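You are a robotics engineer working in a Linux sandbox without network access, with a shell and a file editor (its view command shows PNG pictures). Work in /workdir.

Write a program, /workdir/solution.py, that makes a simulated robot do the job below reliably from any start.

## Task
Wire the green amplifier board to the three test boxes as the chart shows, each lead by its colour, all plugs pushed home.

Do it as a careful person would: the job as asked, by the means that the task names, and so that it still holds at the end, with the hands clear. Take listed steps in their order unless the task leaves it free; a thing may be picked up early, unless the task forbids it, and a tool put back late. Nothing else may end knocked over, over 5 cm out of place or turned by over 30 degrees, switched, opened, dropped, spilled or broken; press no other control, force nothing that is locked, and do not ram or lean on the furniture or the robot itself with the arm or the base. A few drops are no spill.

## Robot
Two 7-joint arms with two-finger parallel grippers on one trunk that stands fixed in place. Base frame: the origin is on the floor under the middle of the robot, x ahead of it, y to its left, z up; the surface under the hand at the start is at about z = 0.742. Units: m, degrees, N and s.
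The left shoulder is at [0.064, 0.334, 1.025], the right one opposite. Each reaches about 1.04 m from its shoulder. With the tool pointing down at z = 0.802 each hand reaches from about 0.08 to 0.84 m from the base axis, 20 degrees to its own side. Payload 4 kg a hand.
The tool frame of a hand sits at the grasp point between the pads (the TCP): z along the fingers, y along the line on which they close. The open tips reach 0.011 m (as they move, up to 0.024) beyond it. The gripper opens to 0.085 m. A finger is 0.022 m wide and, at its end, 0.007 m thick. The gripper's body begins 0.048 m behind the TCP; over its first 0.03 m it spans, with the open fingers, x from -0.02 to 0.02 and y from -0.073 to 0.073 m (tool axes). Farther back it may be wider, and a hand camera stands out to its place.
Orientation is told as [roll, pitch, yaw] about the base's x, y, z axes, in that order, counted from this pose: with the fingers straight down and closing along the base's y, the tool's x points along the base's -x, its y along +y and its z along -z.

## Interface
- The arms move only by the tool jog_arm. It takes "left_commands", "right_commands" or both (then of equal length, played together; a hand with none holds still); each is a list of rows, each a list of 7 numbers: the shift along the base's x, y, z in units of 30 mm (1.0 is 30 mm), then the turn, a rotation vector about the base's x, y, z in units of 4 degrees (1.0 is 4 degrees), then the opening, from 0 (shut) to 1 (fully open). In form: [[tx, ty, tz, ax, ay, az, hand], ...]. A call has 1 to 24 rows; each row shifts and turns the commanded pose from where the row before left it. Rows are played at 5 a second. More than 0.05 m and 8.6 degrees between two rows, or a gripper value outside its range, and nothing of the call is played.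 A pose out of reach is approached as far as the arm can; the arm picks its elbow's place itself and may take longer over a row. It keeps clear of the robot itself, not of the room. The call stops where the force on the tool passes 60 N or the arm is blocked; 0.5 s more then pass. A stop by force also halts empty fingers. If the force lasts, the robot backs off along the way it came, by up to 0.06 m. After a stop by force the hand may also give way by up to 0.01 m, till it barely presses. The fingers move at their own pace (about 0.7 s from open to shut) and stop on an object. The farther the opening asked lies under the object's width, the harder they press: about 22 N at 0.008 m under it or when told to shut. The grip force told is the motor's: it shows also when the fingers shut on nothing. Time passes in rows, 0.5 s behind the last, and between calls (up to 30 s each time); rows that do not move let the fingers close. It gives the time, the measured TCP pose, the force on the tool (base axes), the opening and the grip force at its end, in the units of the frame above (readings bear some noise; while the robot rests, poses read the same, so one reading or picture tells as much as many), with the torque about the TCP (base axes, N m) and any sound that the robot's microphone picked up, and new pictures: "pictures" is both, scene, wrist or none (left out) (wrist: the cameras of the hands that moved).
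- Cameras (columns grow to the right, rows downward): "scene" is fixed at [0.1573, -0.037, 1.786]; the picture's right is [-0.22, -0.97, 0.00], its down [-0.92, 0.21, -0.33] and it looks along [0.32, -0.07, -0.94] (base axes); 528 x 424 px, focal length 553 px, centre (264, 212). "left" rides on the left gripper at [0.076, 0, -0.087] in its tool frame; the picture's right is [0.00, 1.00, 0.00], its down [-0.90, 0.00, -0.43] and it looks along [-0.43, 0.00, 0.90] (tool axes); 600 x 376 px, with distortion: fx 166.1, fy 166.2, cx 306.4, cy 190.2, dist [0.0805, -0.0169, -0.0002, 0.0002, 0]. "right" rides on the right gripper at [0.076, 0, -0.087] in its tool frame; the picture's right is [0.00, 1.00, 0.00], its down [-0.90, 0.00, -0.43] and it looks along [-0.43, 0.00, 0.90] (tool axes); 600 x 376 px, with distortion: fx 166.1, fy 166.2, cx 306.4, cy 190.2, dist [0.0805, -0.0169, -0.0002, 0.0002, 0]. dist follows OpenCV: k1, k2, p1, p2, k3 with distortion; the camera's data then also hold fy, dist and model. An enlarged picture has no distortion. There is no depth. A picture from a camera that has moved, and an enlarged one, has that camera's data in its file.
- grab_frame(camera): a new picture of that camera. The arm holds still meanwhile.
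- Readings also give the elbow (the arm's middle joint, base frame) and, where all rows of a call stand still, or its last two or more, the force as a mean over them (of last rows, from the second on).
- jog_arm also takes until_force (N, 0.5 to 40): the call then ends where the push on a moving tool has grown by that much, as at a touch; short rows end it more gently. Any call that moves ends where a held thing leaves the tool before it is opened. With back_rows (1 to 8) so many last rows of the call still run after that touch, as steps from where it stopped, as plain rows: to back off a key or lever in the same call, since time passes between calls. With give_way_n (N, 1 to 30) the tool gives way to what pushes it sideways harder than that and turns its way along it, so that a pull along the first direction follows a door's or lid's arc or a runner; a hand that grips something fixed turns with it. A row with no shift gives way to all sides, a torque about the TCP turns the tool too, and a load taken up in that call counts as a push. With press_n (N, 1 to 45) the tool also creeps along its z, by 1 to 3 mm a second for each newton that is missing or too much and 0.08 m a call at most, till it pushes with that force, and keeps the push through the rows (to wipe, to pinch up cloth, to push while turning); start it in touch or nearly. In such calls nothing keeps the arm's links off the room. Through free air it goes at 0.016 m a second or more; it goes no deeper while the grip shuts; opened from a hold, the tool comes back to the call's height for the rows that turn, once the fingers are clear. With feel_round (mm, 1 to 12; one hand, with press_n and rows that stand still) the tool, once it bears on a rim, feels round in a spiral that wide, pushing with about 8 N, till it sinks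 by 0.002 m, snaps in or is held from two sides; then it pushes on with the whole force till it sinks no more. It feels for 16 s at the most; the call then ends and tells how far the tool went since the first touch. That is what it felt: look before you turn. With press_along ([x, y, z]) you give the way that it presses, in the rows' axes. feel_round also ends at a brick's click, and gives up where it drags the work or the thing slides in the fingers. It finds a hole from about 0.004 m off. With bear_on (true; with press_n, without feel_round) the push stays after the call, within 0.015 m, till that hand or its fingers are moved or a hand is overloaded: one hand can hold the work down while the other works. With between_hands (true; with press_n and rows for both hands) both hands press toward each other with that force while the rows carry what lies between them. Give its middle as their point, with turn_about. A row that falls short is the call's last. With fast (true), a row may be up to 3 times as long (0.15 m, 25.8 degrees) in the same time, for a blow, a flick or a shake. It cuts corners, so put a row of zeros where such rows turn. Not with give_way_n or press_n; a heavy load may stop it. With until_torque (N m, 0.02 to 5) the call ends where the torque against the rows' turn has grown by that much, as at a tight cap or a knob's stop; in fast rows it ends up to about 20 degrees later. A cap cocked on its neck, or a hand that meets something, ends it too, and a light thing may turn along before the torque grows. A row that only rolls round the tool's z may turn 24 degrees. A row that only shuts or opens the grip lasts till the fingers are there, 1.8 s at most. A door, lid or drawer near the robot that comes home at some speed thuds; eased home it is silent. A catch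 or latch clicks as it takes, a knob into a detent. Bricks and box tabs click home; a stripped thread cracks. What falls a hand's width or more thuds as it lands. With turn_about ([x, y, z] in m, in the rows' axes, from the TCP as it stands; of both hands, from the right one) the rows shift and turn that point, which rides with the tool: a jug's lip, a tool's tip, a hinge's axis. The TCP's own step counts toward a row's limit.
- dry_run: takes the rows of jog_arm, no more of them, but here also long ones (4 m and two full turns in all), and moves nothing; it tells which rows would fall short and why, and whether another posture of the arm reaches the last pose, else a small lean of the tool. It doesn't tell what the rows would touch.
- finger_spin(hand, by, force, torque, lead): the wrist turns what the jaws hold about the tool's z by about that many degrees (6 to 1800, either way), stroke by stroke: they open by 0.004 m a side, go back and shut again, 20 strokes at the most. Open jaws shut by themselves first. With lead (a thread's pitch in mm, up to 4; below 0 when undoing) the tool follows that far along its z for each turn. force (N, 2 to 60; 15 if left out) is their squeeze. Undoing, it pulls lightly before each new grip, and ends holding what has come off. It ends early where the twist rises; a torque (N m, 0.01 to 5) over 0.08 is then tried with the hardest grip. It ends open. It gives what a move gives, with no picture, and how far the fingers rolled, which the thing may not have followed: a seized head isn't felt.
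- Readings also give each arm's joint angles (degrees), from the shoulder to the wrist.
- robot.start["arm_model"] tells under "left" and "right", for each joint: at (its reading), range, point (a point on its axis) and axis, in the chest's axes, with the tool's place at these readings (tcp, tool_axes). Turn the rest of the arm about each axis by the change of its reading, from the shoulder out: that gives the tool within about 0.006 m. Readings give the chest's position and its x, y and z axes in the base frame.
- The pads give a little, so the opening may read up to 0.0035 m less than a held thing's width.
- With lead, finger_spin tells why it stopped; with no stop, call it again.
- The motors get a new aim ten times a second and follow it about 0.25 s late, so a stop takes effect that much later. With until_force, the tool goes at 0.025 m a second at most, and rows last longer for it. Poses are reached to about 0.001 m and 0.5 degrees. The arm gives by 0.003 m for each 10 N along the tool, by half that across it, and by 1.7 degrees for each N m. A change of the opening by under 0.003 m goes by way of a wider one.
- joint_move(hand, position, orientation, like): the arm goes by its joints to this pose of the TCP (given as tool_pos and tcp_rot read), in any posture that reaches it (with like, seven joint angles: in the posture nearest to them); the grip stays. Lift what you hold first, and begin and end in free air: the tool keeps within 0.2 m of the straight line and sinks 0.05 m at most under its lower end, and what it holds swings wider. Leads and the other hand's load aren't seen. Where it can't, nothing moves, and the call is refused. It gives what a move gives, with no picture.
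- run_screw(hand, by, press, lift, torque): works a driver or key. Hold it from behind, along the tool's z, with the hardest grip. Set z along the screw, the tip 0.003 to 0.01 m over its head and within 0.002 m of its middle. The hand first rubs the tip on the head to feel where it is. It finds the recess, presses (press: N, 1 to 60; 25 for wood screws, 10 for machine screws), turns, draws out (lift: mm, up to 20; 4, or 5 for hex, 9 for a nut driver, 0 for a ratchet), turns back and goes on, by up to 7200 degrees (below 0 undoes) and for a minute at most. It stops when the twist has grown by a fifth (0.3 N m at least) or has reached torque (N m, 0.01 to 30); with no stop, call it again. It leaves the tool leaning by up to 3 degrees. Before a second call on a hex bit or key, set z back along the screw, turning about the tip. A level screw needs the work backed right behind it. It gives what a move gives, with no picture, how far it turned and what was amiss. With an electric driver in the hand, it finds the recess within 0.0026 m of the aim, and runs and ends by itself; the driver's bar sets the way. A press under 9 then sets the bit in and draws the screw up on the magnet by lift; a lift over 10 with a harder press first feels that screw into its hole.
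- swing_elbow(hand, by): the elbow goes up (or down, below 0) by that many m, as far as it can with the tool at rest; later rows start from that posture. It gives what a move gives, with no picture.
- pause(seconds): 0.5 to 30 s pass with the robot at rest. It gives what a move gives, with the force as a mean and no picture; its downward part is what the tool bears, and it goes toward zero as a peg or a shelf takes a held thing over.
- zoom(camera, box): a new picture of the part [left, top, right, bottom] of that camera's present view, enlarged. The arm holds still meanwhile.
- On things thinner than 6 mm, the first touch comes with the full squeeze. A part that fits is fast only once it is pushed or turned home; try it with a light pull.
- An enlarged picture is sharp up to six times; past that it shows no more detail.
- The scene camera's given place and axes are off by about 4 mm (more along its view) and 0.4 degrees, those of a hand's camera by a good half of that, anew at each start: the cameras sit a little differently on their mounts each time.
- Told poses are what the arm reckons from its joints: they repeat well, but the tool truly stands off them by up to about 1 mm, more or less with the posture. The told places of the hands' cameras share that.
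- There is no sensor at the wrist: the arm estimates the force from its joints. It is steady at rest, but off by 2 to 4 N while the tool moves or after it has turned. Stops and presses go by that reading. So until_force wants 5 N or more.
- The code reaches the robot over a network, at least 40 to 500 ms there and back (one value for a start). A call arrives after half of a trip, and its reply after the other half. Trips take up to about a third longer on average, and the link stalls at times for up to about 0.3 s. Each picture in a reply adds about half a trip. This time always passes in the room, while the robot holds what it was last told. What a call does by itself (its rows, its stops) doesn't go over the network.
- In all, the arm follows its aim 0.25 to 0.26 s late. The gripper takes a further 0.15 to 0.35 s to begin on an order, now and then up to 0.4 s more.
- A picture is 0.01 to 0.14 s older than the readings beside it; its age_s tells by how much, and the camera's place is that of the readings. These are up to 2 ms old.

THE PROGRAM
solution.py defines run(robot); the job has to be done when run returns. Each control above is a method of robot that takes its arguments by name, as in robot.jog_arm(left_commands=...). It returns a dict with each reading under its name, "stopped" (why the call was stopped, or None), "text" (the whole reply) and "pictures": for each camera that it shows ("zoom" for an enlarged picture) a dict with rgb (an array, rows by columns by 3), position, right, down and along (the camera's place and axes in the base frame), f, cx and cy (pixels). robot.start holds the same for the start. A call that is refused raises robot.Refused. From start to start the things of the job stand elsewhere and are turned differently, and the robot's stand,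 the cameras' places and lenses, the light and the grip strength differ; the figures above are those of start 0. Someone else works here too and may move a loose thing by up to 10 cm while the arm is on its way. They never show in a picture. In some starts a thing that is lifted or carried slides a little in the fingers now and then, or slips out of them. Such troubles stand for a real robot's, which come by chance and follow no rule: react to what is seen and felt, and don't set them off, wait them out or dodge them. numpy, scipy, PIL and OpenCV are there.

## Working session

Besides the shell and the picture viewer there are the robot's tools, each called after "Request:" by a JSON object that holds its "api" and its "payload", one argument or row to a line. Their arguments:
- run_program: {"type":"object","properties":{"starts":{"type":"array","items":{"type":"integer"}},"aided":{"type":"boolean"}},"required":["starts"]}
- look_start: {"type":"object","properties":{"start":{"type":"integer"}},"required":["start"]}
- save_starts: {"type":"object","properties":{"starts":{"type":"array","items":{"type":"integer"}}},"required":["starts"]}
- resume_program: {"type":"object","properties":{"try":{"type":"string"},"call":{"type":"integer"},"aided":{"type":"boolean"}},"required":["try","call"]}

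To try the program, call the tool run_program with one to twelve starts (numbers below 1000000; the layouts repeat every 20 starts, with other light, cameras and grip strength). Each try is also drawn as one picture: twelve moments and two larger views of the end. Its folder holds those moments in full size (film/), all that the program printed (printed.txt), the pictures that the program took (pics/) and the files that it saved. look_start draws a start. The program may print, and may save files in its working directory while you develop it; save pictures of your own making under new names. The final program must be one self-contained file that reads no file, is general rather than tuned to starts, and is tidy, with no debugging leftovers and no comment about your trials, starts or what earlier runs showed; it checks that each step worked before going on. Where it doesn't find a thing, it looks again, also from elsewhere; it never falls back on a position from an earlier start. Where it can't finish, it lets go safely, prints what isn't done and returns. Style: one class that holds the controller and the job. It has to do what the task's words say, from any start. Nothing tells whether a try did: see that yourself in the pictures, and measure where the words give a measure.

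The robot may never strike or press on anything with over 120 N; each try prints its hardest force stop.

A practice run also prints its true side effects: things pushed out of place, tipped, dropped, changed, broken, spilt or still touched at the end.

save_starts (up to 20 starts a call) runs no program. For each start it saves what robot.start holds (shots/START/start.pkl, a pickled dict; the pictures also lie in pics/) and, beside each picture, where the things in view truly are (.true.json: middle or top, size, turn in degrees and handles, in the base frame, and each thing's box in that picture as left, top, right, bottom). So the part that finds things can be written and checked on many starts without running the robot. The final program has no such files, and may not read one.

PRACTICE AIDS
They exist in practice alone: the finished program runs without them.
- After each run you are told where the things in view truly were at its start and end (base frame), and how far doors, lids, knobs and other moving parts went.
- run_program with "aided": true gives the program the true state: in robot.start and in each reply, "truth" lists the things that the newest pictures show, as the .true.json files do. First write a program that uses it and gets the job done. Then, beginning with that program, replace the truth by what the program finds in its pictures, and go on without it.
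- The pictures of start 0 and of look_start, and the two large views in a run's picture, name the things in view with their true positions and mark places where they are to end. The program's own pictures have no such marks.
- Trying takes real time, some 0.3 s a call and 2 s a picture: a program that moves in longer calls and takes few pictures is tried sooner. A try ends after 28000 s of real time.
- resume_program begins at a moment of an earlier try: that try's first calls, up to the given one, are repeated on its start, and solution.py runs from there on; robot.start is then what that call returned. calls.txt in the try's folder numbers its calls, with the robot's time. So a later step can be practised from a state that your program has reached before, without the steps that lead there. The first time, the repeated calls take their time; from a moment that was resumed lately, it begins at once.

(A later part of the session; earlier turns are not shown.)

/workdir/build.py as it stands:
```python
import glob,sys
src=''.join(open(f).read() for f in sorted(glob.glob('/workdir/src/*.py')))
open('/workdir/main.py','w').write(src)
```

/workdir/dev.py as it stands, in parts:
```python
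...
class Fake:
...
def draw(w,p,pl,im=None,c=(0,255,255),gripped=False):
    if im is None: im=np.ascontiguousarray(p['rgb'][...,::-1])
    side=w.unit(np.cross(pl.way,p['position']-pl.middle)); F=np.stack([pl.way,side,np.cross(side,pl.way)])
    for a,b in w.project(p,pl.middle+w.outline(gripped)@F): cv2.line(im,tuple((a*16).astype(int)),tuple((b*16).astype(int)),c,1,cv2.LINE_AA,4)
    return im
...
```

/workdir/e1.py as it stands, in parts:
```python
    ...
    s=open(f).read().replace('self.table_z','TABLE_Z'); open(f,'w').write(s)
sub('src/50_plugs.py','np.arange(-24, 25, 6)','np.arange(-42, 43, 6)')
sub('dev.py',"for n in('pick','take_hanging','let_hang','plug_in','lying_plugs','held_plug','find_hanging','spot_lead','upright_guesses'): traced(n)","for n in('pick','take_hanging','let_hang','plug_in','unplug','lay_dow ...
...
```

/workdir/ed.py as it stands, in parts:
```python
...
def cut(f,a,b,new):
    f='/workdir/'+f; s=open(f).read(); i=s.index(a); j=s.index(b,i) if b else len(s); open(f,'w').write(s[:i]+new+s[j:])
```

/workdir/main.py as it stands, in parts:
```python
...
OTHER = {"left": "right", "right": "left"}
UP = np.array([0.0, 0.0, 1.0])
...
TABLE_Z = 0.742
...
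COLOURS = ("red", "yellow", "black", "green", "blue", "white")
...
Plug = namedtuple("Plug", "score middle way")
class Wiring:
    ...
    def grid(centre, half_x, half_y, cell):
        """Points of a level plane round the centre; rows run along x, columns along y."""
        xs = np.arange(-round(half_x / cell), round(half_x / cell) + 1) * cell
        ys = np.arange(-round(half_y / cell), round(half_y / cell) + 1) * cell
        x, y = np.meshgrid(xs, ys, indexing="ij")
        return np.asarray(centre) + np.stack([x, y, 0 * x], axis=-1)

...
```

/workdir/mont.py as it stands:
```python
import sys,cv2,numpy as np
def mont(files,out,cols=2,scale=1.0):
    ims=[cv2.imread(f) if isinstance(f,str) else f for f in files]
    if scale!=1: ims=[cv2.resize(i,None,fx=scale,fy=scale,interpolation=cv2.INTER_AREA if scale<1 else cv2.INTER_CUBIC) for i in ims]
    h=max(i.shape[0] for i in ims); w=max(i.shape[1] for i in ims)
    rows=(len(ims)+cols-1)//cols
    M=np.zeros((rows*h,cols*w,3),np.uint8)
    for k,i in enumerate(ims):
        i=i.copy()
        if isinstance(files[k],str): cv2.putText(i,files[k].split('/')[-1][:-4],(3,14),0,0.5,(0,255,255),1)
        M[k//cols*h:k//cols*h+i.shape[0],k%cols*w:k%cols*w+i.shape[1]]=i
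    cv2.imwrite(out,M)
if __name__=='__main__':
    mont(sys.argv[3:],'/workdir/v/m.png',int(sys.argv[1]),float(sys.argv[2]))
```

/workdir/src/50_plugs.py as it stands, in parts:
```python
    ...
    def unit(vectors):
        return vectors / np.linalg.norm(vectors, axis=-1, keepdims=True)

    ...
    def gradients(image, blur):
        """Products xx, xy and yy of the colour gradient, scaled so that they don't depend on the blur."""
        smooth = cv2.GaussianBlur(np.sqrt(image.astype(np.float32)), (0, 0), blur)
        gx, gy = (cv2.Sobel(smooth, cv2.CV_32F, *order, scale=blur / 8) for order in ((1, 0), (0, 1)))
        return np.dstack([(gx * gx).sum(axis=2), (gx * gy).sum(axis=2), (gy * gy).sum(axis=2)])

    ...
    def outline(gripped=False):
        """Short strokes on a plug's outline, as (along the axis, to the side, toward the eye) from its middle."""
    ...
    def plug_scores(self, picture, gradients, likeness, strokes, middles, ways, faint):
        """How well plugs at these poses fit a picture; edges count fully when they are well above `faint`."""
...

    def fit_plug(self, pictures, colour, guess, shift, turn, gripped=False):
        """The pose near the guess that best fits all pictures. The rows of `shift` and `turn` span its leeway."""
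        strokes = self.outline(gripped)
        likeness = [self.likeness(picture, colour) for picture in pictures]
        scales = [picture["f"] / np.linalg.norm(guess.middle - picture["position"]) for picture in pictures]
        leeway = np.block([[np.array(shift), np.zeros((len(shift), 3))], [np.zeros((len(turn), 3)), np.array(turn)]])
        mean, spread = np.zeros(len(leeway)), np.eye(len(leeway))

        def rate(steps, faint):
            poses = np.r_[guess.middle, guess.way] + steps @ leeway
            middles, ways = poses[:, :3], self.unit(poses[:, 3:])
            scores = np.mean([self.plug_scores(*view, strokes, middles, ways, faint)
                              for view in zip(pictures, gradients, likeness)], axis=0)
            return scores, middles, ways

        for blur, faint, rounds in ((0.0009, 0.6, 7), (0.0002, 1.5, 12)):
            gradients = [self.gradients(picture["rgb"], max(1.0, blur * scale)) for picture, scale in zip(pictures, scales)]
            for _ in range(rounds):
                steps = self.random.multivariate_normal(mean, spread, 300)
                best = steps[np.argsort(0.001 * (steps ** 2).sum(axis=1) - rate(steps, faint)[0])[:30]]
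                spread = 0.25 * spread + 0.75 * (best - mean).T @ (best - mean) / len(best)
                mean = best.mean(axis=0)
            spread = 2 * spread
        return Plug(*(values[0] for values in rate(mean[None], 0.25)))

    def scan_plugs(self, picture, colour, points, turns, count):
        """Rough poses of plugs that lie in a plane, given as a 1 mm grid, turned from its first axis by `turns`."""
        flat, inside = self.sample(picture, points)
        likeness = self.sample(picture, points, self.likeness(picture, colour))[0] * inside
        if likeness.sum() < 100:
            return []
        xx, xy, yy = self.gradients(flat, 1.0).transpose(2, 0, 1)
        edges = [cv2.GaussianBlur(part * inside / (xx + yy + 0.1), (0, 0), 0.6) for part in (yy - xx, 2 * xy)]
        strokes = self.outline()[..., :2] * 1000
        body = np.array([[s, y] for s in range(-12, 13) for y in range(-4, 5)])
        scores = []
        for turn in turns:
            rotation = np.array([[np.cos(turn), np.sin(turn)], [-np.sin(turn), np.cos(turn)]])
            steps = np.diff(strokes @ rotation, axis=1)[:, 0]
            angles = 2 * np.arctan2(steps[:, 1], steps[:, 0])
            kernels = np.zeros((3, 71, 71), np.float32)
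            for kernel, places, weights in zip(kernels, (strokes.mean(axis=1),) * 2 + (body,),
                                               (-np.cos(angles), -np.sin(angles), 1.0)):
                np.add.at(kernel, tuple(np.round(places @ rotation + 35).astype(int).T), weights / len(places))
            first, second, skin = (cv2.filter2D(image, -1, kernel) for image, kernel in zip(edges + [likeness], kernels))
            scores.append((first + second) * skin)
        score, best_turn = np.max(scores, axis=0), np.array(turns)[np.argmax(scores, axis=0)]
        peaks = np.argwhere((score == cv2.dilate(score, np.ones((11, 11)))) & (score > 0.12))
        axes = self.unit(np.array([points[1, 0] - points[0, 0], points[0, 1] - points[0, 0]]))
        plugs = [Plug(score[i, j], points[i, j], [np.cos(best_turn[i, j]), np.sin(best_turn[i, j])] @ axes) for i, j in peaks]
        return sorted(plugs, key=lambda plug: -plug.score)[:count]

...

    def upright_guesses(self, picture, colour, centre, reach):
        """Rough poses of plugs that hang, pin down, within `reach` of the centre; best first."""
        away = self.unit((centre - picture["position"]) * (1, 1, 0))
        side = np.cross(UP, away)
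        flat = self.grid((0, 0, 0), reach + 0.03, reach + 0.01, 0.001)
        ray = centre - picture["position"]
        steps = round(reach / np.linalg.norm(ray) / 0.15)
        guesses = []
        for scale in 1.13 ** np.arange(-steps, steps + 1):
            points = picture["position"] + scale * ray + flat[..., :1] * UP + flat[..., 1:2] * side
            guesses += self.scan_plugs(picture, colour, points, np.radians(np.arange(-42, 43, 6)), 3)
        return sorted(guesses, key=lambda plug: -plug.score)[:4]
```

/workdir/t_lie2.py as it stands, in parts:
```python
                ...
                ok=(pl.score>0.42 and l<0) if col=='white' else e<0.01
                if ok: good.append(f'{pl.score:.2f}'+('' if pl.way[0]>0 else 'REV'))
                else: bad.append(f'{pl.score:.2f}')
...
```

View /workdir/v/m.png

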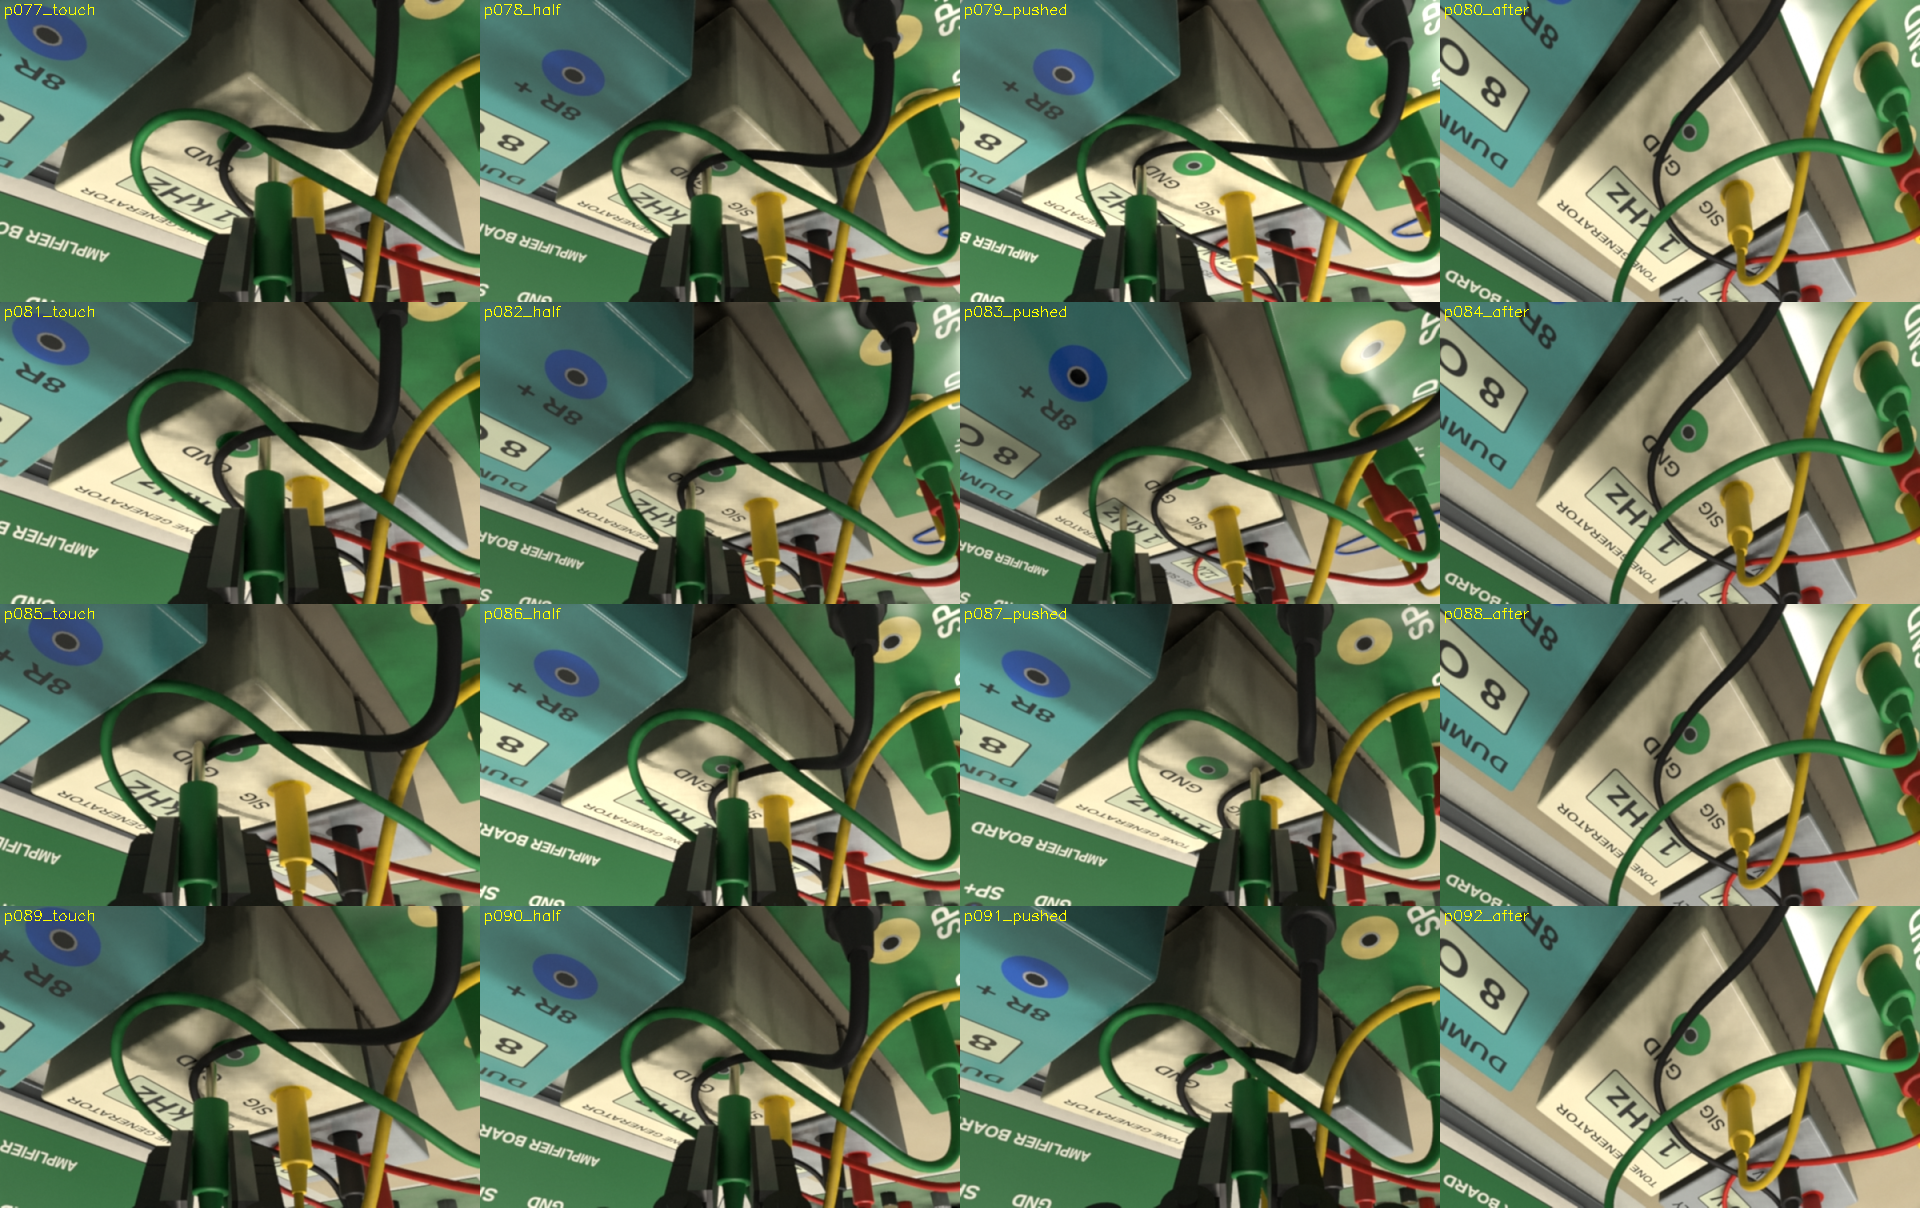

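```bash
cd /workdir; for s in 0 14 2 9; do echo == $s; grep -E 'NOTE.*(ring|stands)|>> plug_in' runs/017_start$s/log.txt | sed -E 's/NOTE \[[0-9]+\] //; s/>> plug_in /\n/' | tr '\n' ' ' | sed 's/  \[/\n[/g' | sed -E 's/ +/ /g' | cut -c1-230; echo; done; ls runs/017_start14/film
```

```text
== 0
 [left red [board 1] 0] [83] ring [0.3366 0.0898 0. ] 0.9569 ring [ 0.0311 -0.1649 -0. ] 0.9378 stands 0.5294 [ 0. 0. -0.0017]
[right red [box 0] 0] [100] ring [-0.4556 -0.1247 0. ] 0.7690 ring [ 0.8004 0.4287 -0. ] 0.4974 stands 0.5325 [ 0.0006 -0.0003 -0.0017]
[left black [board 4] 0] [156] ring [0.2502 0.1327 0. ] 0.9574 ring [-0.0453 0.1602 -0. ] 0.9372 stands 0.5469 [-0. -0. 0.0002]
[right black [box 1] 0] [173] ring [0.0095 0.031 0. ] 0.8669 ring [-0.5939 -0.5631 0. ] 0.6467 stands 0.2797 [ 0.0004 -0.0002 -0.0011]
[left yellow [board 0] 0] [228] ring [ 0.4212 0.2367 -0. ] 0.9487 ring [ 0.0814 -0.3713 0. ] 0.9155 stands 0.2817 [-0.0001 -0.0003 -0.002 ]
[right yellow [box 2] 0] [244] ring [0.1932 0.176 0. ] 0.8922 ring [ 1.7981 -5.9138 0. ] 0.2711 stands 0.4112 [ 0.0004 -0.0003 -0.0007]
[left green [board 2] 0] [300] ring [ 0.3587 0.2375 -0. ] 0.9501 ring [ 0.8933 -0.4117 0. ] 0.9182 stands 0.3549 [-0.0001 -0.0004 -0.0008]
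[right green [box 3] 0] [317] ring [ 0.1779 -0.3504 0. ] 0.4563 ring [-1.2375 3.075 -0. ] 0.2808 stands 0.5217 [ 0.0001 -0.0001 0.0029]
[left blue [board 3] 0] [377] ring [ 0.1571 -0.0129 -0. ] 0.7318 ring [ 0.0333 -0.0217 0. ] 0.9155 stands 0.4476 [-0.0001 -0.0001 -0.0016]
[right blue [box 4] 0] [394] ring [ 0.2195 -0.1708 0. ] 0.8871 ring [ 0.1306 -0.2019 0. ] 0.8414 stands 0.4987 [ 0.0003 -0.0003 -0.0014] 

== 14
 [left black [board 4] 0] [233] ring [ 0.2734 0.509 -0. ] 0.9427 ring [0.8381 0.1865 0. ] 0.9069 stands 0.5270 [ 0. 0.0001 -0.0002]
[right black [box 1] 0] [251] ring [ 0.0842 0.374 -0. ] 0.8356 ring [-0.7262 -0.4207 0. ] 0.8532 stands 0.3825 [-0.0001 0. -0.0007]
[left yellow [board 0] 0] [381] ring [ 0.5109 -0.3819 -0. ] 0.9429 ring [ 1.3224 0.1818 -0. ] 0.8982 stands 0.4514 [-0. 0.0001 -0.002 ]
[right yellow [box 2] 0] [398] ring [-0.6007 -0.3586 -0. ] 0.9058 ring [ 0.3325 1.0236 -0. ] 0.8953 stands 0.3896 [-0.0004 0.0003 -0.0013]
[left green [board 2] 0] [463] ring [0.2918 0.1676 0. ] 0.9382 ring [ 0.8547 -0.0729 -0. ] 0.8996 stands 0.5681 [ 0. 0.0003 -0.0001]
[right green [box 3] 0] [481] ring [-0.5602 -0.6575 -0. ] 0.5728 ring [0.405 1.7587 0. ] 0.8940 stands 0.4103 [-0.0002 0.0002 -0.0013]
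[left blue [board 3] 0] [537] ring [ 0.3039 0.2965 -0. ] 0.9362 ring [1.3074 0.2204 0. ] 0.8932 stands 0.5331 [-0. -0. -0.0004]
[right blue [box 4] 0] [554] ring [-0.7402 0.5121 -0. ] 0.8478 ring [0.717 0.7756 0. ] 0.7769 stands 0.4715 [-0.0003 0.0003 -0.0016] 

== 2
 [left black [board 4] 0] [485] ring [-0.1428 0.4323 0. ] 0.9534 ring [ 0.6042 -0.1577 0. ] 0.9388 stands 0.5526 [ 0.0001 0.0003 -0.0004]
[right black [box 1] 0] [501] ring [ 0.1825 -0.4041 0. ] 0.6106 ring [-0.7819 0.0562 0. ] 0.8327 stands 0.3890 [-0.0003 0.0001 -0.0011]
[left yellow [board 0] 0] [558] ring [0.5814 0.0781 0. ] 0.9591 ring [0.391 0.1223 0. ] 0.9253 stands 0.5630 [-0. -0.0004 -0. ]
[right yellow [box 2] 0] [574] ring [-0.363 -0.2236 0. ] 0.8945 ring [-0.2117 0.484 0. ] 0.8935 stands 0.4440 [-0.0001 0.0001 -0.0008]
[left green [board 2] 0] [630] ring [0.2713 0.0524 0. ] 0.9590 ring [0.091 0.3289 0. ] 0.9395 stands 0.5157 [-0.0001 -0.0004 0.0001]
[right green [box 3] 0] [646] ring [-0.364 -0.5636 0. ] 0.7732 ring [-0.1822 0.6705 0. ] 0.8801 stands 0.5110 [-0.0003 0.0002 -0.0016]
[left blue [board 3] 0] [706] ring [0.3156 0.1264 0. ] 0.9551 ring [0.2628 0.0011 0. ] 0.9350 stands 0.5387 [ 0.0001 0.0002 -0. ]
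[right blue [box 4] 0] [722] ring [-0.3098 -0.0542 0. ] 0.8537 ring [-0.4459 0.4924 0. ] 0.7684 stands 0.4781 [ 0. -0. -0.0001] 

== 9
 [left red [board 1] 0] [208] ring [ 0.3094 -1.0132 0. ] 0.9308 ring [2.6464 0.1438 0. ] 0.8707 stands 0.5759 [-0. -0. 0.0002]
[right red [box 0] 0] [224] ring [-2.0182 -2.516 -0. ] 0.7747 ring [1.4102 2.6666 0. ] 0.7758
[left black [board 4] 0] [310] ring [0.567 1.5916 0. ] 0.9316 ring [ 2.7876 -0.8978 0. ] 0.8670 stands 0.5966 [-0.0001 -0.0004 -0.0004]
[right black [box 1] 0] [327] ring [-2.4648 -1.4155 -0. ] 0.5008 ring [-1.0854 -1.5847 0. ] 0.7941 ring [0.6132 2.3154 0. ] 0.6485 stands 0.4094 [-0. 0. -0.0017] 

00_0s.png
01_55s.png
02_108s.png
03_182s.png
04_259s.png
05_418s.png
06_597s.png
07_864s.png
08_1039s.png
09_1284s.png
10_1502s.png
11_1792s.png
```

```bash
cd /workdir; cat > t_ring.py <<'EOF'
import glob,sys,re
from mont import *
fs=[]
for d in sorted(glob.glob(sys.argv[1])):
    L=sorted(glob.glob(d+'/p*_aim.png')); prev=-9
    for f in L:
        n=int(f.split('/')[-1][1:4])
        if n!=prev+1:
            im=cv2.imread(f); cv2.putText(im,d[-2:]+' '+f.split('/')[-1][:8],(3,30),0,1.1,(0,255,255),2); fs.append(im); prev=n
        else: prev=-9
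mont(fs,'v/m.png',6,0.5)
EOF
python3 t_ring.py 'runs/017*'
```

```text
(no output)
```

View /workdir/v/m.png

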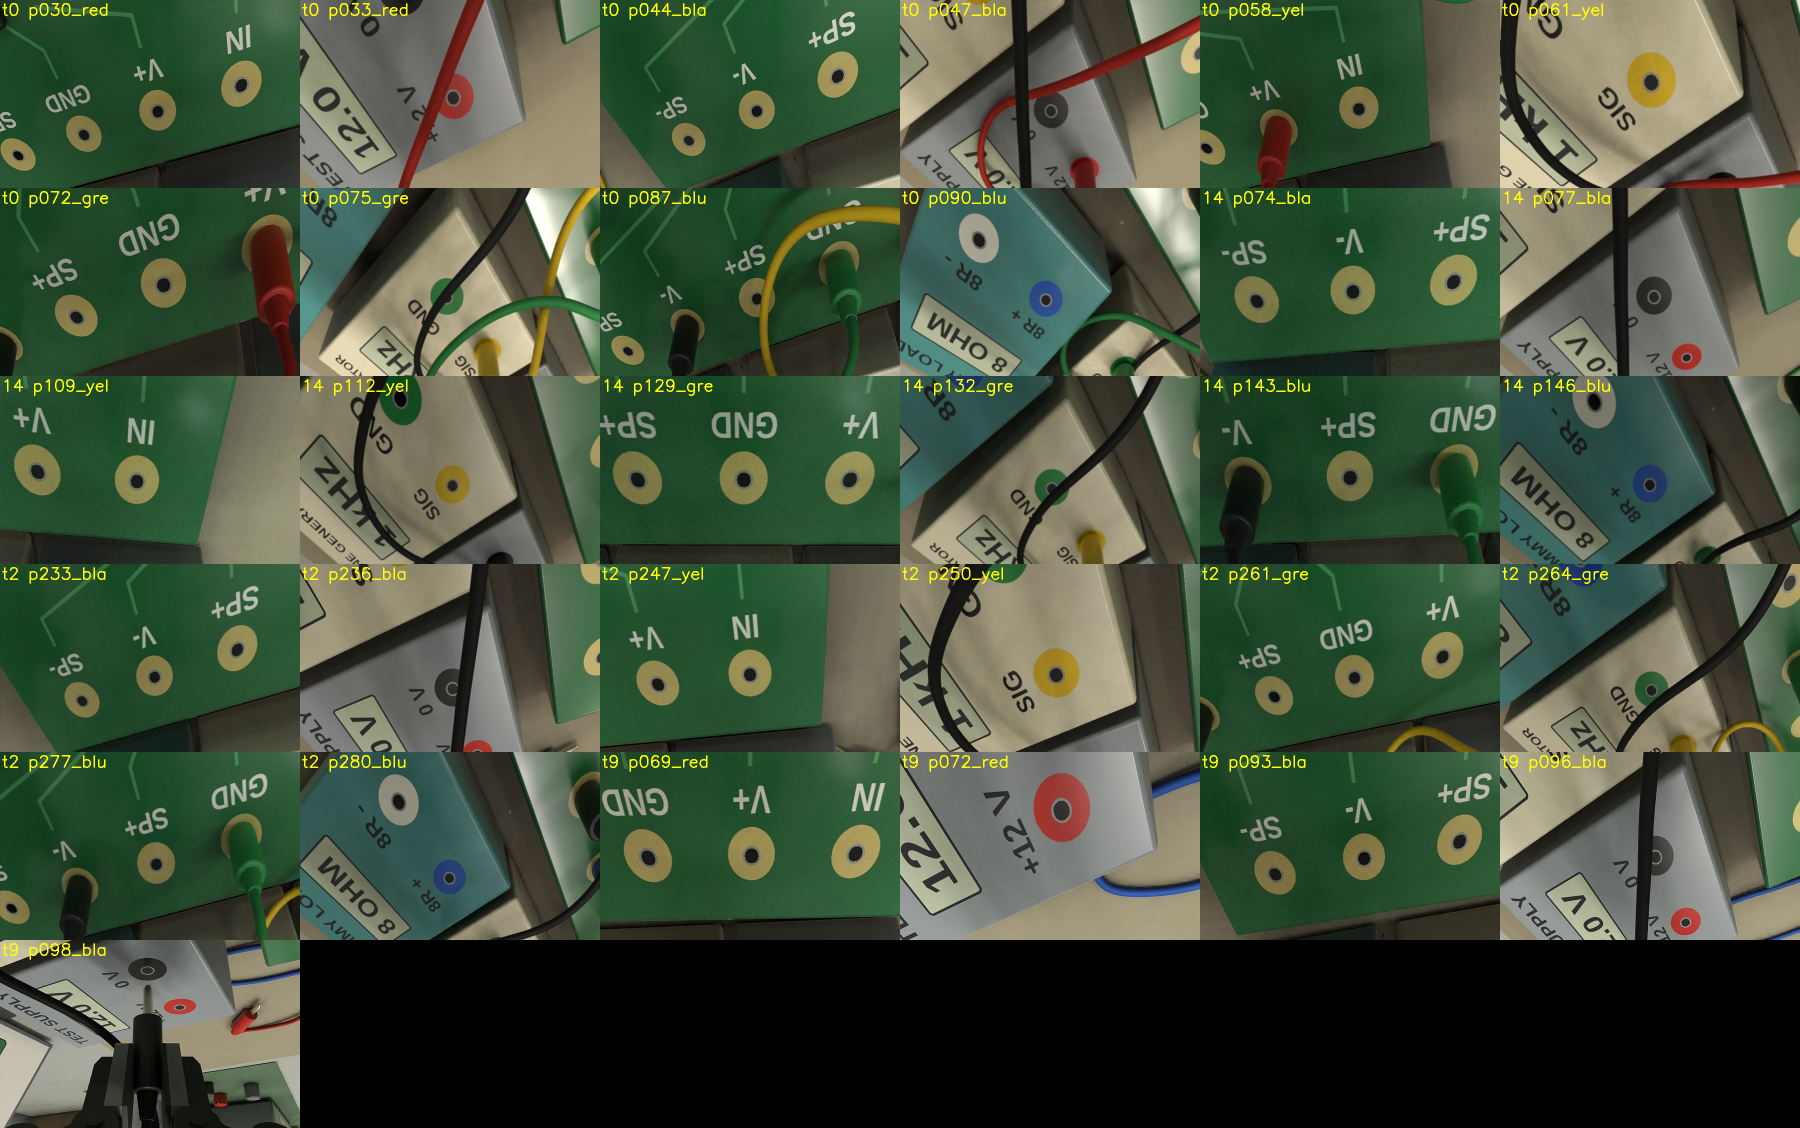

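```bash
cd /workdir; for s in 14 2 9; do echo == $s; grep -E 'STEP|STOP|HEARD' runs/017_start$s/log.txt | grep -v snap | sed -E "s/NOTE //; s/STEP //; s/\{'left': //; s/'right': //; s/[}']//g; s/t[0-9.]+ jog_arm //; s/ q \[[^]]*\]//; s/\[[-0-9., ]+\] \[[-0-9., ]+\] F/F/" | cut -c1-150 | awk '{printf "%s | ", $0} END {print ""}' | fold -w 3000; done
```

```text
== 14
[39] red pick True None, across | [51] red take True upright, across | [53] red let go False upright, across | [56] red let go False upright, None | [69] red take False upright, None | [82] red take False upright, None | [87] red take False None, None | [110] red pick True across, None | [122] red take False across, None | [135] red take False across, None | [140] red take False None, None | [163] red pick True across, None | [175] red take False across, None | [205] black pick True across, None | [217] black take True across, upright | [221] black let go True None, upright | [233] black take True upright, upright | [251] black board True None, upright | [268] black box True None, None | [280] yellow pick True None, across | [293] yellow take True upright, across | [295] yellow let go False upright, across | [296] yellow let go False upright, across | [299] yellow let go False upright, None | [312] yellow take False upright, None | [325] yellow take False upright, None | [330] yellow take False None, None | [353] yellow pick True across, None | [365] yellow take True across, upright | [369] yellow let go True None, upright | [381] yellow take True upright, upright | [398] yellow board True None, upright | [414] yellow box True None, None | [435] green pick True across, None | [447] green take True across, upright | [451] green let go True None, upright | [463] green take True upright, upright | [481] green board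 True None, upright | [498] green box True None, None | [509] blue pick True across, None | [521] blue take True across, upright | [525] blue let go True None, upright | [537] blue take True upright, upright | [554] blue board True None, upright | [570] blue box True None, None | [581] white pick True None, across | [593] white take False None, across | [606] white take False None, across |    HEARD thud, thud | [608] white take False None, None | [630] white pick True across, None | [642] white take True across, askew | [646] white let go True None, askew | [658] white take False None, askew | [659] white take False None, askew |    HEARD thud, thud | [660] white take False None, None | [682] white pick True across, None | [694] white take True across, askew | [698] white let go True None, askew | [710] white take False None, askew |    HEARD thud, thud | 
== 2
[50] red pick True None, across | [63] red take True upright, across | [65] red let go False upright, across | [68] red let go False upright, None | [81] red take False upright, None | [94] red take False upright, None | [99] red take False None, None | [122] red pick True across, None | [134] red take True across, upright | [138] red let go True None, upright | [150] red take False None, upright | [151] red take False None, upright |    HEARD thud, thud | [152] red take False None, None | [192] red pick False None, None | [232] red pick False None, None | [272] red pick False None, None | [312] red pick False None, None | [352] red pick False None, None | [392] red pick False None, None | [432] red pick False None, None | [457] black pick True across, None | [469] black take True across, upright | [473] black let go True None, upright | [485] black take True upright, upright | [501] black board True None, upright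 | [517] black box True None, None | [529] yellow pick True None, across | [542] yellow take True upright, across | [546] yellow let go True upright, None | [558] yellow take True upright, upright | [574] yellow board True None, upright | [590] yellow box True None, None | [602] green pick True across, None | [614] green take True across, upright | [618] green let go True None, upright | [630] green take True upright, upright | [646] green board True None, upright | [663] green box True None, None | [674] blue pick True across, None | [686] blue take True across, upright | [690] blue let go True None, upright | [706] blue take True upright, upright | [722] blue board True None, upright | [737] blue box True None, None | [739] white pick False None, None | [743] white pick False None, None | [747] white pick False None, None | [751] white pick False None, None | [755] white pick False None, None | [759] white pick False None, None | [763] white pick False None, None | 
== 9
[48] red pick True None, across | [60] red take True upright, across | [62] red let go False upright, across |   [63] l F [1.8, -1.0, -3.1] gap 0.0115 STOP stopped in row 1 (left hand): the force on the tool passed its limit at 60 N (the readings are from after |   [63] r F [-0.6, -1.3, 0.9] gap 0.0119 STOP stopped in row 1 (left hand): the force on the tool passed its limit at 60 N (the readings are from after | [63] red let go False upright, across | [66] red let go False upright, None | [79] red take False upright, None | [92] red take False upright, None | [97] red take False None, None | [120] red pick True across, None | [132] red take False across, None | [145] red take False across, None | [150] red take False None, None | [173] red pick True across, None | [186] red take True across, upright |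 [190] red let go True None, upright | [208] red take True upright, upright | [224] red board True None, upright | [231] red box False None, askew |    HEARD pop | [239] red unplug True upright, None | [251] red take False upright, None | [282] black pick True across, None | [294] black take True across, upright |    HEARD thud | [298] black let go True None, upright | [310] black take True upright, upright | [327] black board True None, upright | [346] black box True None, None | [357] yellow pick True None, across | [369] yellow take True upright, across | [371] yellow let go False upright, across | [372] yellow let go False upright, across |   [373] l F [-5271.4, 20011.2, 5726.6] gap 0.0595 STOP stopped in row 1: the simulation cannot go on; the commanded pose is now the measured one |   [373] r F [-28.4, -59.9, -7.9] gap 0.05 STOP stopped in row 1: the simulation cannot go on; the commanded pose is now the measured one | [373] yellow let go False upright, across | 
```

```bash
cd /workdir; cat ed.py; cat t_hang.py; python3 t_hang.py 'runs/017*' | cut -c1-150 | head -70
```

```text
def sub(f,a,b):
    f='/workdir/'+f; s=open(f).read(); assert a in s,(f,a); open(f,'w').write(s.replace(a,b))
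def cut(f,a,b,new):
    f='/workdir/'+f; s=open(f).read(); i=s.index(a); j=s.index(b,i) if b else len(s); open(f,'w').write(s[:i]+new+s[j:])
from dev import *
import glob,re
rows=[]
for d in sorted(glob.glob(sys.argv[1])):
    fs=sorted(glob.glob(d+'/p*_find_hanging.pkl')); prev=None; out=''
    for f in fs:
        p=L(f); col={c[:3]:c for c in COLOURS}[f.split('_')[-3]]
        st=L(d+f'/state{p["call"]:04d}.pk'); place=np.array([0.52,st['station'][0][1]+0.19,TABLE_Z+0.18])
        T=[t for t in p['state'].get('truth',[]) if t['name']==col+' plug']
        if not T: continue
        t=min(T,key=lambda t:np.linalg.norm(np.array(t['centre'])-place)); n=int(f.split('/')[-1][1:4])
        if prev!=n-1: out+=f"\n{d[-7:]} {col[:3]} {p['cam'][0]} {st['holds'][OTHER[p['cam']]][:2]} "
        prev=n; out+=f" {np.round((np.array(t['centre'])-place)*1000).astype(int).tolist()}/{t.get('tilt')}"
    print(out.replace(', ',','))

_start0 red l ac  [-3,12,-20]/4 [-3,11,-20]/4
_start0 red r up  [-18,-65,1]/28 [-8,2,-7]/24 [4,-18,-5]/27 [0,-19,-6]/26 [0,-19,-6]/26
_start0 bla r ac  [8,-3,-17]/5 [7,-2,-17]/5
_start0 bla l up  [-9,8,-1]/22 [-9,8,-1]/22
_start0 yel l ac  [1,7,-19]/4 [1,6,-19]/3
_start0 yel r up  [-8,-18,6]/28 [-8,-18,6]/28
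_start0 gre r ac  [5,-15,-13]/13 [5,-15,-13]/13
_start0 gre l up  [-37,-3,-6]/17 [-37,-3,-6]/17
_start0 blu r ac  [6,2,-14]/5 [7,2,-14]/5
_start0 blu l up  [0,-3,9]/25 [0,-3,9]/25

start14 red l ac  [0,8,-22]/2 [0,7,-22]/2
start14 red r up  [-2,-26,28]/82 [-2,-26,28]/82 [-2,-26,28]/82 [-2,-26,28]/82 [-2,-26,28]/82 [4,-25,25]/79 [4,-25,25]/79 [18,-19,24]/80 [16,-20,24]/79
start14 red r ac  [-3,23,25]/67 [-3,23,25]/67 [-3,23,25]/67 [-3,23,25]/67 [-3,23,25]/67 [-3,23,25]/67 [-7,19,24]/66 [-7,19,24]/66 [-7,19,24]/66 [-7,19
start14 red r ac  [-3,14,18]/66 [-3,14,18]/66 [-3,14,18]/66 [-3,14,18]/66 [-3,14,18]/66
start14 bla r ac  [8,-2,-19]/3 [7,-2,-18]/3
start14 bla l up  [-7,-1,-6]/18 [-7,0,-6]/18
start14 yel l ac  [3,3,-19]/2 [3,4,-19]/2
start14 yel r up  [-29,-88,142]/55 [-31,-87,142]/54 [-29,-88,142]/55 [-29,-88,142]/55 [-29,-88,142]/55 [11,-92,142]/55 [-19,-87,140]/42 [9,-92,142]/54
start14 yel r ac  [15,30,-1]/17 [15,30,-1]/17
start14 yel l up  [-14,10,6]/32 [-14,10,6]/32
start14 gre r ac  [6,11,-15]/2 [6,11,-15]/2
start14 gre l up  [-2,6,4]/18 [-2,6,4]/18
start14 blu r ac  [17,3,-15]/4 [17,3,-15]/4
start14 blu l up  [-3,9,-2]/23 [-3,9,-2]/23

_start2 red l ac  [3,12,-22]/6 [3,11,-22]/6
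_start2 red r up  [-21,-79,158]/96 [-21,-79,157]/95 [-21,-79,157]/95 [-21,-79,157]/94 [-20,-79,156]/93 [14,-82,154]/91 [11,-78,151]/85 [15,-81,152]/88
_start2 red r ac  [27,36,3]/8 [27,36,3]/8
_start2 red l up  [-3,8,21]/46 [-3,8,21]/46 [-2,8,21]/46 [-2,8,21]/46 [-2,8,21]/46
_start2 bla r ac  [9,-3,-16]/3 [9,-3,-16]/3
_start2 bla l up  [-7,0,-5]/18 [-7,0,-5]/18
_start2 yel l ac  [-22,-3,-2]/26 [-22,-3,-2]/26
_start2 yel r up  [-11,-38,-1]/29 [-11,-36,0]/29
_start2 gre r ac  [4,6,-14]/2 [4,6,-14]/2
_start2 gre l up  [-1,6,8]/25 [-1,6,8]/25
_start2 blu r ac  [8,-8,-5]/22 [8,-8,-5]/22
_start2 blu l up  [-23,-17,7]/20 [35,0,9]/34 [11,-2,7]/28 [11,-2,7]/28

_start9 red l ac  [3,1,-22]/2 [3,1,-22]/2
_start9 red r up  [-33,-82,155]/86 [-33,-82,154]/85 [-33,-82,154]/85 [-33,-82,154]/84 [-33,-82,153]/84 [5,-88,152]/82 [2,-85,151]/78 [5,-87,152]/80 [5
_start9 red r ac  [8,14,5]/69 [8,14,5]/69 [8,14,5]/69 [8,14,5]/69 [8,14,5]/69 [8,14,5]/69 [8,14,5]/69 [5,14,5]/70 [5,14,5]/70 [5,14,5]/70
_start9 red r ac  [10,17,7]/68 [10,17,7]/68
_start9 red l up  [1,-30,-37]/13 [50,0,-34]/7 [48,-29,-35]/11 [21,-10,-37]/7 [21,-10,-37]/7
_start9 red r up  [4,-13,15]/68 [4,-13,15]/68 [4,-13,15]/68 [4,-13,15]/68 [4,-13,15]/68
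_start9 bla r ac  [5,-4,-15]/5 [5,-3,-15]/5
_start9 bla l up  [-4,10,-9]/16 [-4,9,-9]/16
_start9 yel l ac  [4,8,-19]/5 [4,8,-19]/5
```

```bash
cd /workdir; cat > /tmp/e.py <<'EOF'
from ed import *
f='src/50_plugs.py'
cut(f,'    def fit_plug(','    def scan_plugs(','''    def plug_rater(self, pictures, colour, near, blur, faint, gripped=False):
        """A function that scores poses (middles, ways) of a plug in each of the pictures."""
        strokes, views = self.outline(gripped), []
        for picture in pictures:
            scale = picture["f"] / np.linalg.norm(near - picture["position"])
            likeness = np.maximum(self.likeness(picture, colour), 0.6 * gripped)
            views.append((picture, self.gradients(picture["rgb"], max(1.0, blur * scale)), likeness))
        return lambda middles, ways: np.array([self.plug_scores(*view, strokes, middles, ways, faint) for view in views])

    def fit_plug(self, pictures, colour, guess, shift, turn, gripped=False):
        """The pose near the guess that best fits all pictures. The rows of `shift` and `turn` span its leeway."""
        leeway = np.block([[np.array(shift), np.zeros((len(shift), 3))], [np.zeros((len(turn), 3)), np.array(turn)]])
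        mean, spread = np.zeros(len(leeway)), np.eye(len(leeway))

        def poses(steps):
            values = np.r_[guess.middle, guess.way] + steps @ leeway
            return values[:, :3], self.unit(values[:, 3:])

        for blur, faint, rounds in ((0.0009, 0.6, 7), (0.0002, 1.5, 12)):
            rate = self.plug_rater(pictures, colour, guess.middle, blur, faint, gripped)
            for _ in range(rounds):
                steps = self.random.multivariate_normal(mean, spread, 300)
                best = steps[np.argsort(0.001 * (steps ** 2).sum(axis=1) - rate(*poses(steps)).mean(axis=0))[:30]]
                spread = 0.25 * spread + 0.75 * (best - mean).T @ (best - mean) / len(best)
                mean = best.mean(axis=0)
            spread = 2 * spread
        middles, ways = poses(mean[None])
        score = self.plug_rater(pictures, colour, guess.middle, 0.0002, 0.25, gripped)(middles, ways).min()
        return Plug(score, middles[0], ways[0])

    def triangulate_plug(self, sights, colour, centre, reach):
        """The plug within `reach` of the centre that best fits two sights: (picture, rough poses in it)."""
        pictures = [picture for picture, _ in sights]
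        rate = self.plug_rater(pictures, colour, centre, 0.0009, 0.6)
        depths, tips = (values.reshape(-1, 1) for values in
                        np.meshgrid(np.arange(-reach, reach, 0.002), np.radians(np.arange(-60, 61, 12))))
        rough = []
        for picture, guesses in sights:
            for guess in guesses:
                ray = self.unit(guess.middle - picture["position"])
                middles = guess.middle + ((centre - guess.middle) @ ray + depths) * ray
                ways = np.cos(tips) * self.unit(guess.way - (guess.way @ ray) * ray) + np.sin(tips) * ray
                scores = rate(middles, ways).min(axis=0)
                rough.append(Plug(scores.max(), middles[scores.argmax()], ways[scores.argmax()]))
        fits = [self.fit_plug(pictures, colour, guess, np.eye(3) * 0.002, np.eye(3) * 0.1)
                for guess in self.distinct(rough, 0.004)[:2]]
        return max(fits, key=lambda fit: fit.score, default=Plug(0.0, centre, UP))

    @staticmethod
    def distinct(plugs, apart):
        """The plugs, best first, without those that lie close to a better one and point the same way."""
        kept = []
        for plug in sorted(plugs, key=lambda plug: -plug.score):
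            if all(np.linalg.norm(plug.middle - known.middle) > apart or plug.way @ known.way < 0.9 for known in kept):
                kept.append(plug)
        return kept

''')
cut(f,'    def upright_guesses(',None,'''    def hanging_guesses(self, picture, colour, centre, reach):
        """Rough poses of plugs that hang, pin down, within `reach` of the centre; they are right but for their depth."""
        ray = centre - picture["position"]
        side = self.unit(np.cross(UP, ray))
        up = self.unit(np.cross(ray, side))
        flat = self.grid((0, 0, 0), reach + 0.03, reach + 0.02, 0.001)
        guesses = []
        for scale in (0.8, 0.9, 1.0, 1.12, 1.25):
            for stretch in (1.03, 1.2, 1.55):
                points = picture["position"] + scale * (ray + flat[..., :1] * up / stretch + flat[..., 1:2] * side)
                guesses += self.scan_plugs(picture, colour, points, np.radians(np.arange(-66, 67, 6)), 2)
        distance = np.linalg.norm(ray)
        return self.distinct([guess._replace(middle=picture["position"] + distance * self.unit(guess.middle - picture["position"]))
                              for guess in guesses], 0.004)[:4]

''')
EOF
python3 - <<'EOF'
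import re
s=open('/workdir/src/50_plugs.py').read()
print(s[-400:])
EOF
head -3 src/60_pick.py
```

```text
  steps = round(reach / np.linalg.norm(ray) / 0.15)
        guesses = []
        for scale in 1.13 ** np.arange(-steps, steps + 1):
            points = picture["position"] + scale * ray + flat[..., :1] * UP + flat[..., 1:2] * side
            guesses += self.scan_plugs(picture, colour, points, np.radians(np.arange(-42, 43, 6)), 3)
        return sorted(guesses, key=lambda plug: -plug.score)[:4]


    # ------------------------------------------------------------------ picking a lead up

    def look_over(self, hand, turn):
```

```bash
cd /workdir; export OMP_NUM_THREADS=1; cat >> /tmp/e.py <<'EOF'
sub(f,'''        axes = self.unit(np.array([points[1, 0] - points[0, 0], points[0, 1] - points[0, 0]]))
        plugs = [Plug(score[i, j], points[i, j], [np.cos(best_turn[i, j]), np.sin(best_turn[i, j])] @ axes) for i, j in peaks]
''','''        axes = np.array([points[1, 0] - points[0, 0], points[0, 1] - points[0, 0]])
        ways = self.unit(np.dstack([np.cos(best_turn), np.sin(best_turn)]) @ axes)
        plugs = [Plug(score[i, j], points[i, j], ways[i, j]) for i, j in peaks]
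''')
EOF
cp -r src /workdir/old/src017; PYTHONPATH=. python3 /tmp/e.py; python3 build.py; cat > t_st.py <<'EOF'
from dev import *
import glob
from mont import mont
w=Wiring(Fake(0)); ims=[]
pat=sys.argv[2] if len(sys.argv)>2 else ''
for d in sorted(glob.glob(sys.argv[1])):
    prev=None
    for f in sorted(glob.glob(d+f'/p*{pat}_find_hanging.pkl')):
        p=L(f); col={c[:3]:c for c in COLOURS}[f.split('_')[-3]]; n=int(f.split('/')[-1][1:4])
        st=L(d+f'/state{p["call"]:04d}.pk'); place=np.array([0.52,st['station'][0][1]+0.19,TABLE_Z+0.18])
        if st['holds'][OTHER[p['cam']]]=='across' and '017' in d: place=place-0.017*UP
        t0=time.process_time(); g=w.hanging_guesses(p,col,place,0.05); t1=time.process_time()
        if prev and prev[0]==n-1 and prev[1][0]['cam']==p['cam']:
            pl=w.triangulate_plug([prev[1],(p,g)],col,place,0.06)
            T=[t for t in p['state'].get('truth',[]) if t['name']==col+' plug']; e=''
            if T:
                t=min(T,key=lambda t:np.linalg.norm(np.array(t['centre'])-place)); e=f"err {np.round((pl.middle-0.003*pl.way-t['centre'])*1000).astype(int)} tilt {t.get('tilt')}"
            print(d[-7:],n,col[:3],p['cam'][0],f'{pl.score:.2f}',np.round((pl.middle-place)*1000).astype(int),f'{np.degrees(np.arccos(pl.way[2])):.0f}',e,f'cpu {t1-t0:.1f} {time.process_time()-t1:.1f}',flush=True)
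            for q in (prev[1][0],p):
                im=draw(w,q,pl); cv2.putText(im,f'{d[-2:]} {n} {pl.score:.2f}',(3,30),0,1.1,(0,255,255),2); ims.append(im)
        prev=(n,(p,g))
mont(ims[:64],'v/m.png',8,0.4)
EOF
python3 t_st.py 'runs/017_start0' whi
```

```text
_start0 96 whi l 0.42 [-4 10  4] 4  cpu 3.4 2.1
_start0 97 whi l 0.15 [-27   9 -10] 39  cpu 3.4 2.1
_start0 98 whi l 0.20 [ 23   4 -38] 32  cpu 3.4 2.1
_start0 99 whi l 0.21 [ 37   4 -45] 33  cpu 3.0 1.3
_start0 100 whi l 0.18 [ -3 -34 -48] 58  cpu 2.1 1.3
_start0 101 whi l 0.19 [ 12 -44 -57] 89  cpu 2.2 1.3
_start0 102 whi l 0.42 [-10  10   5] 3  cpu 2.6 1.7
_start0 103 whi l 0.20 [ 35   2 -46] 31  cpu 2.7 1.7
_start0 104 whi l 0.20 [ 24   1 -36] 32  cpu 2.7 1.8
_start0 114 whi r 0.39 [3 3 6] 14  cpu 2.8 1.8
_start0 115 whi r 0.10 [-57 -35  19] 45  cpu 2.7 1.6
_start0 116 whi r 0.10 [ -2  40 -46] 17  cpu 2.3 1.8
_start0 117 whi r 0.44 [3 5 5] 14  cpu 2.9 1.8
_start0 120 whi l 0.49 [-21   3   5] 24  cpu 2.8 1.8
_start0 123 whi l 0.19 [-23  -1  61] 45  cpu 2.9 1.9
_start0 124 whi l 0.18 [ 24  -1 -71] 58  cpu 2.9 1.9
_start0 125 whi l 0.19 [  5   5 -60] 62  cpu 2.9 1.9
_start0 126 whi l 0.44 [-17  -4   0] 15  cpu 2.4 1.4
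_start0 127 whi l 0.52 [-16  -4  -1] 15  cpu 2.3 1.6
_start0 128 whi l 0.48 [-17  -3   1] 15  cpu 2.9 1.9
_start0 131 whi l 0.13 [-80 -18  15] 12  cpu 3.2 2.1
_start0 132 whi l 0.39 [-19 -12  -1] 15  cpu 3.1 2.0
_start0 133 whi l 0.39 [-19 -12  -1] 15  cpu 3.1 1.9
_start0 144 whi r 0.35 [12 24 29] 37  cpu 2.9 1.8
_start0 145 whi r 0.30 [12 21 31] 38  cpu 2.9 1.8
_start0 146 whi r 0.12 [-16  82  48] 89  cpu 2.9 1.9
_start0 147 whi r 0.11 [-41  24 -13] 35  cpu 2.9 1.6
```

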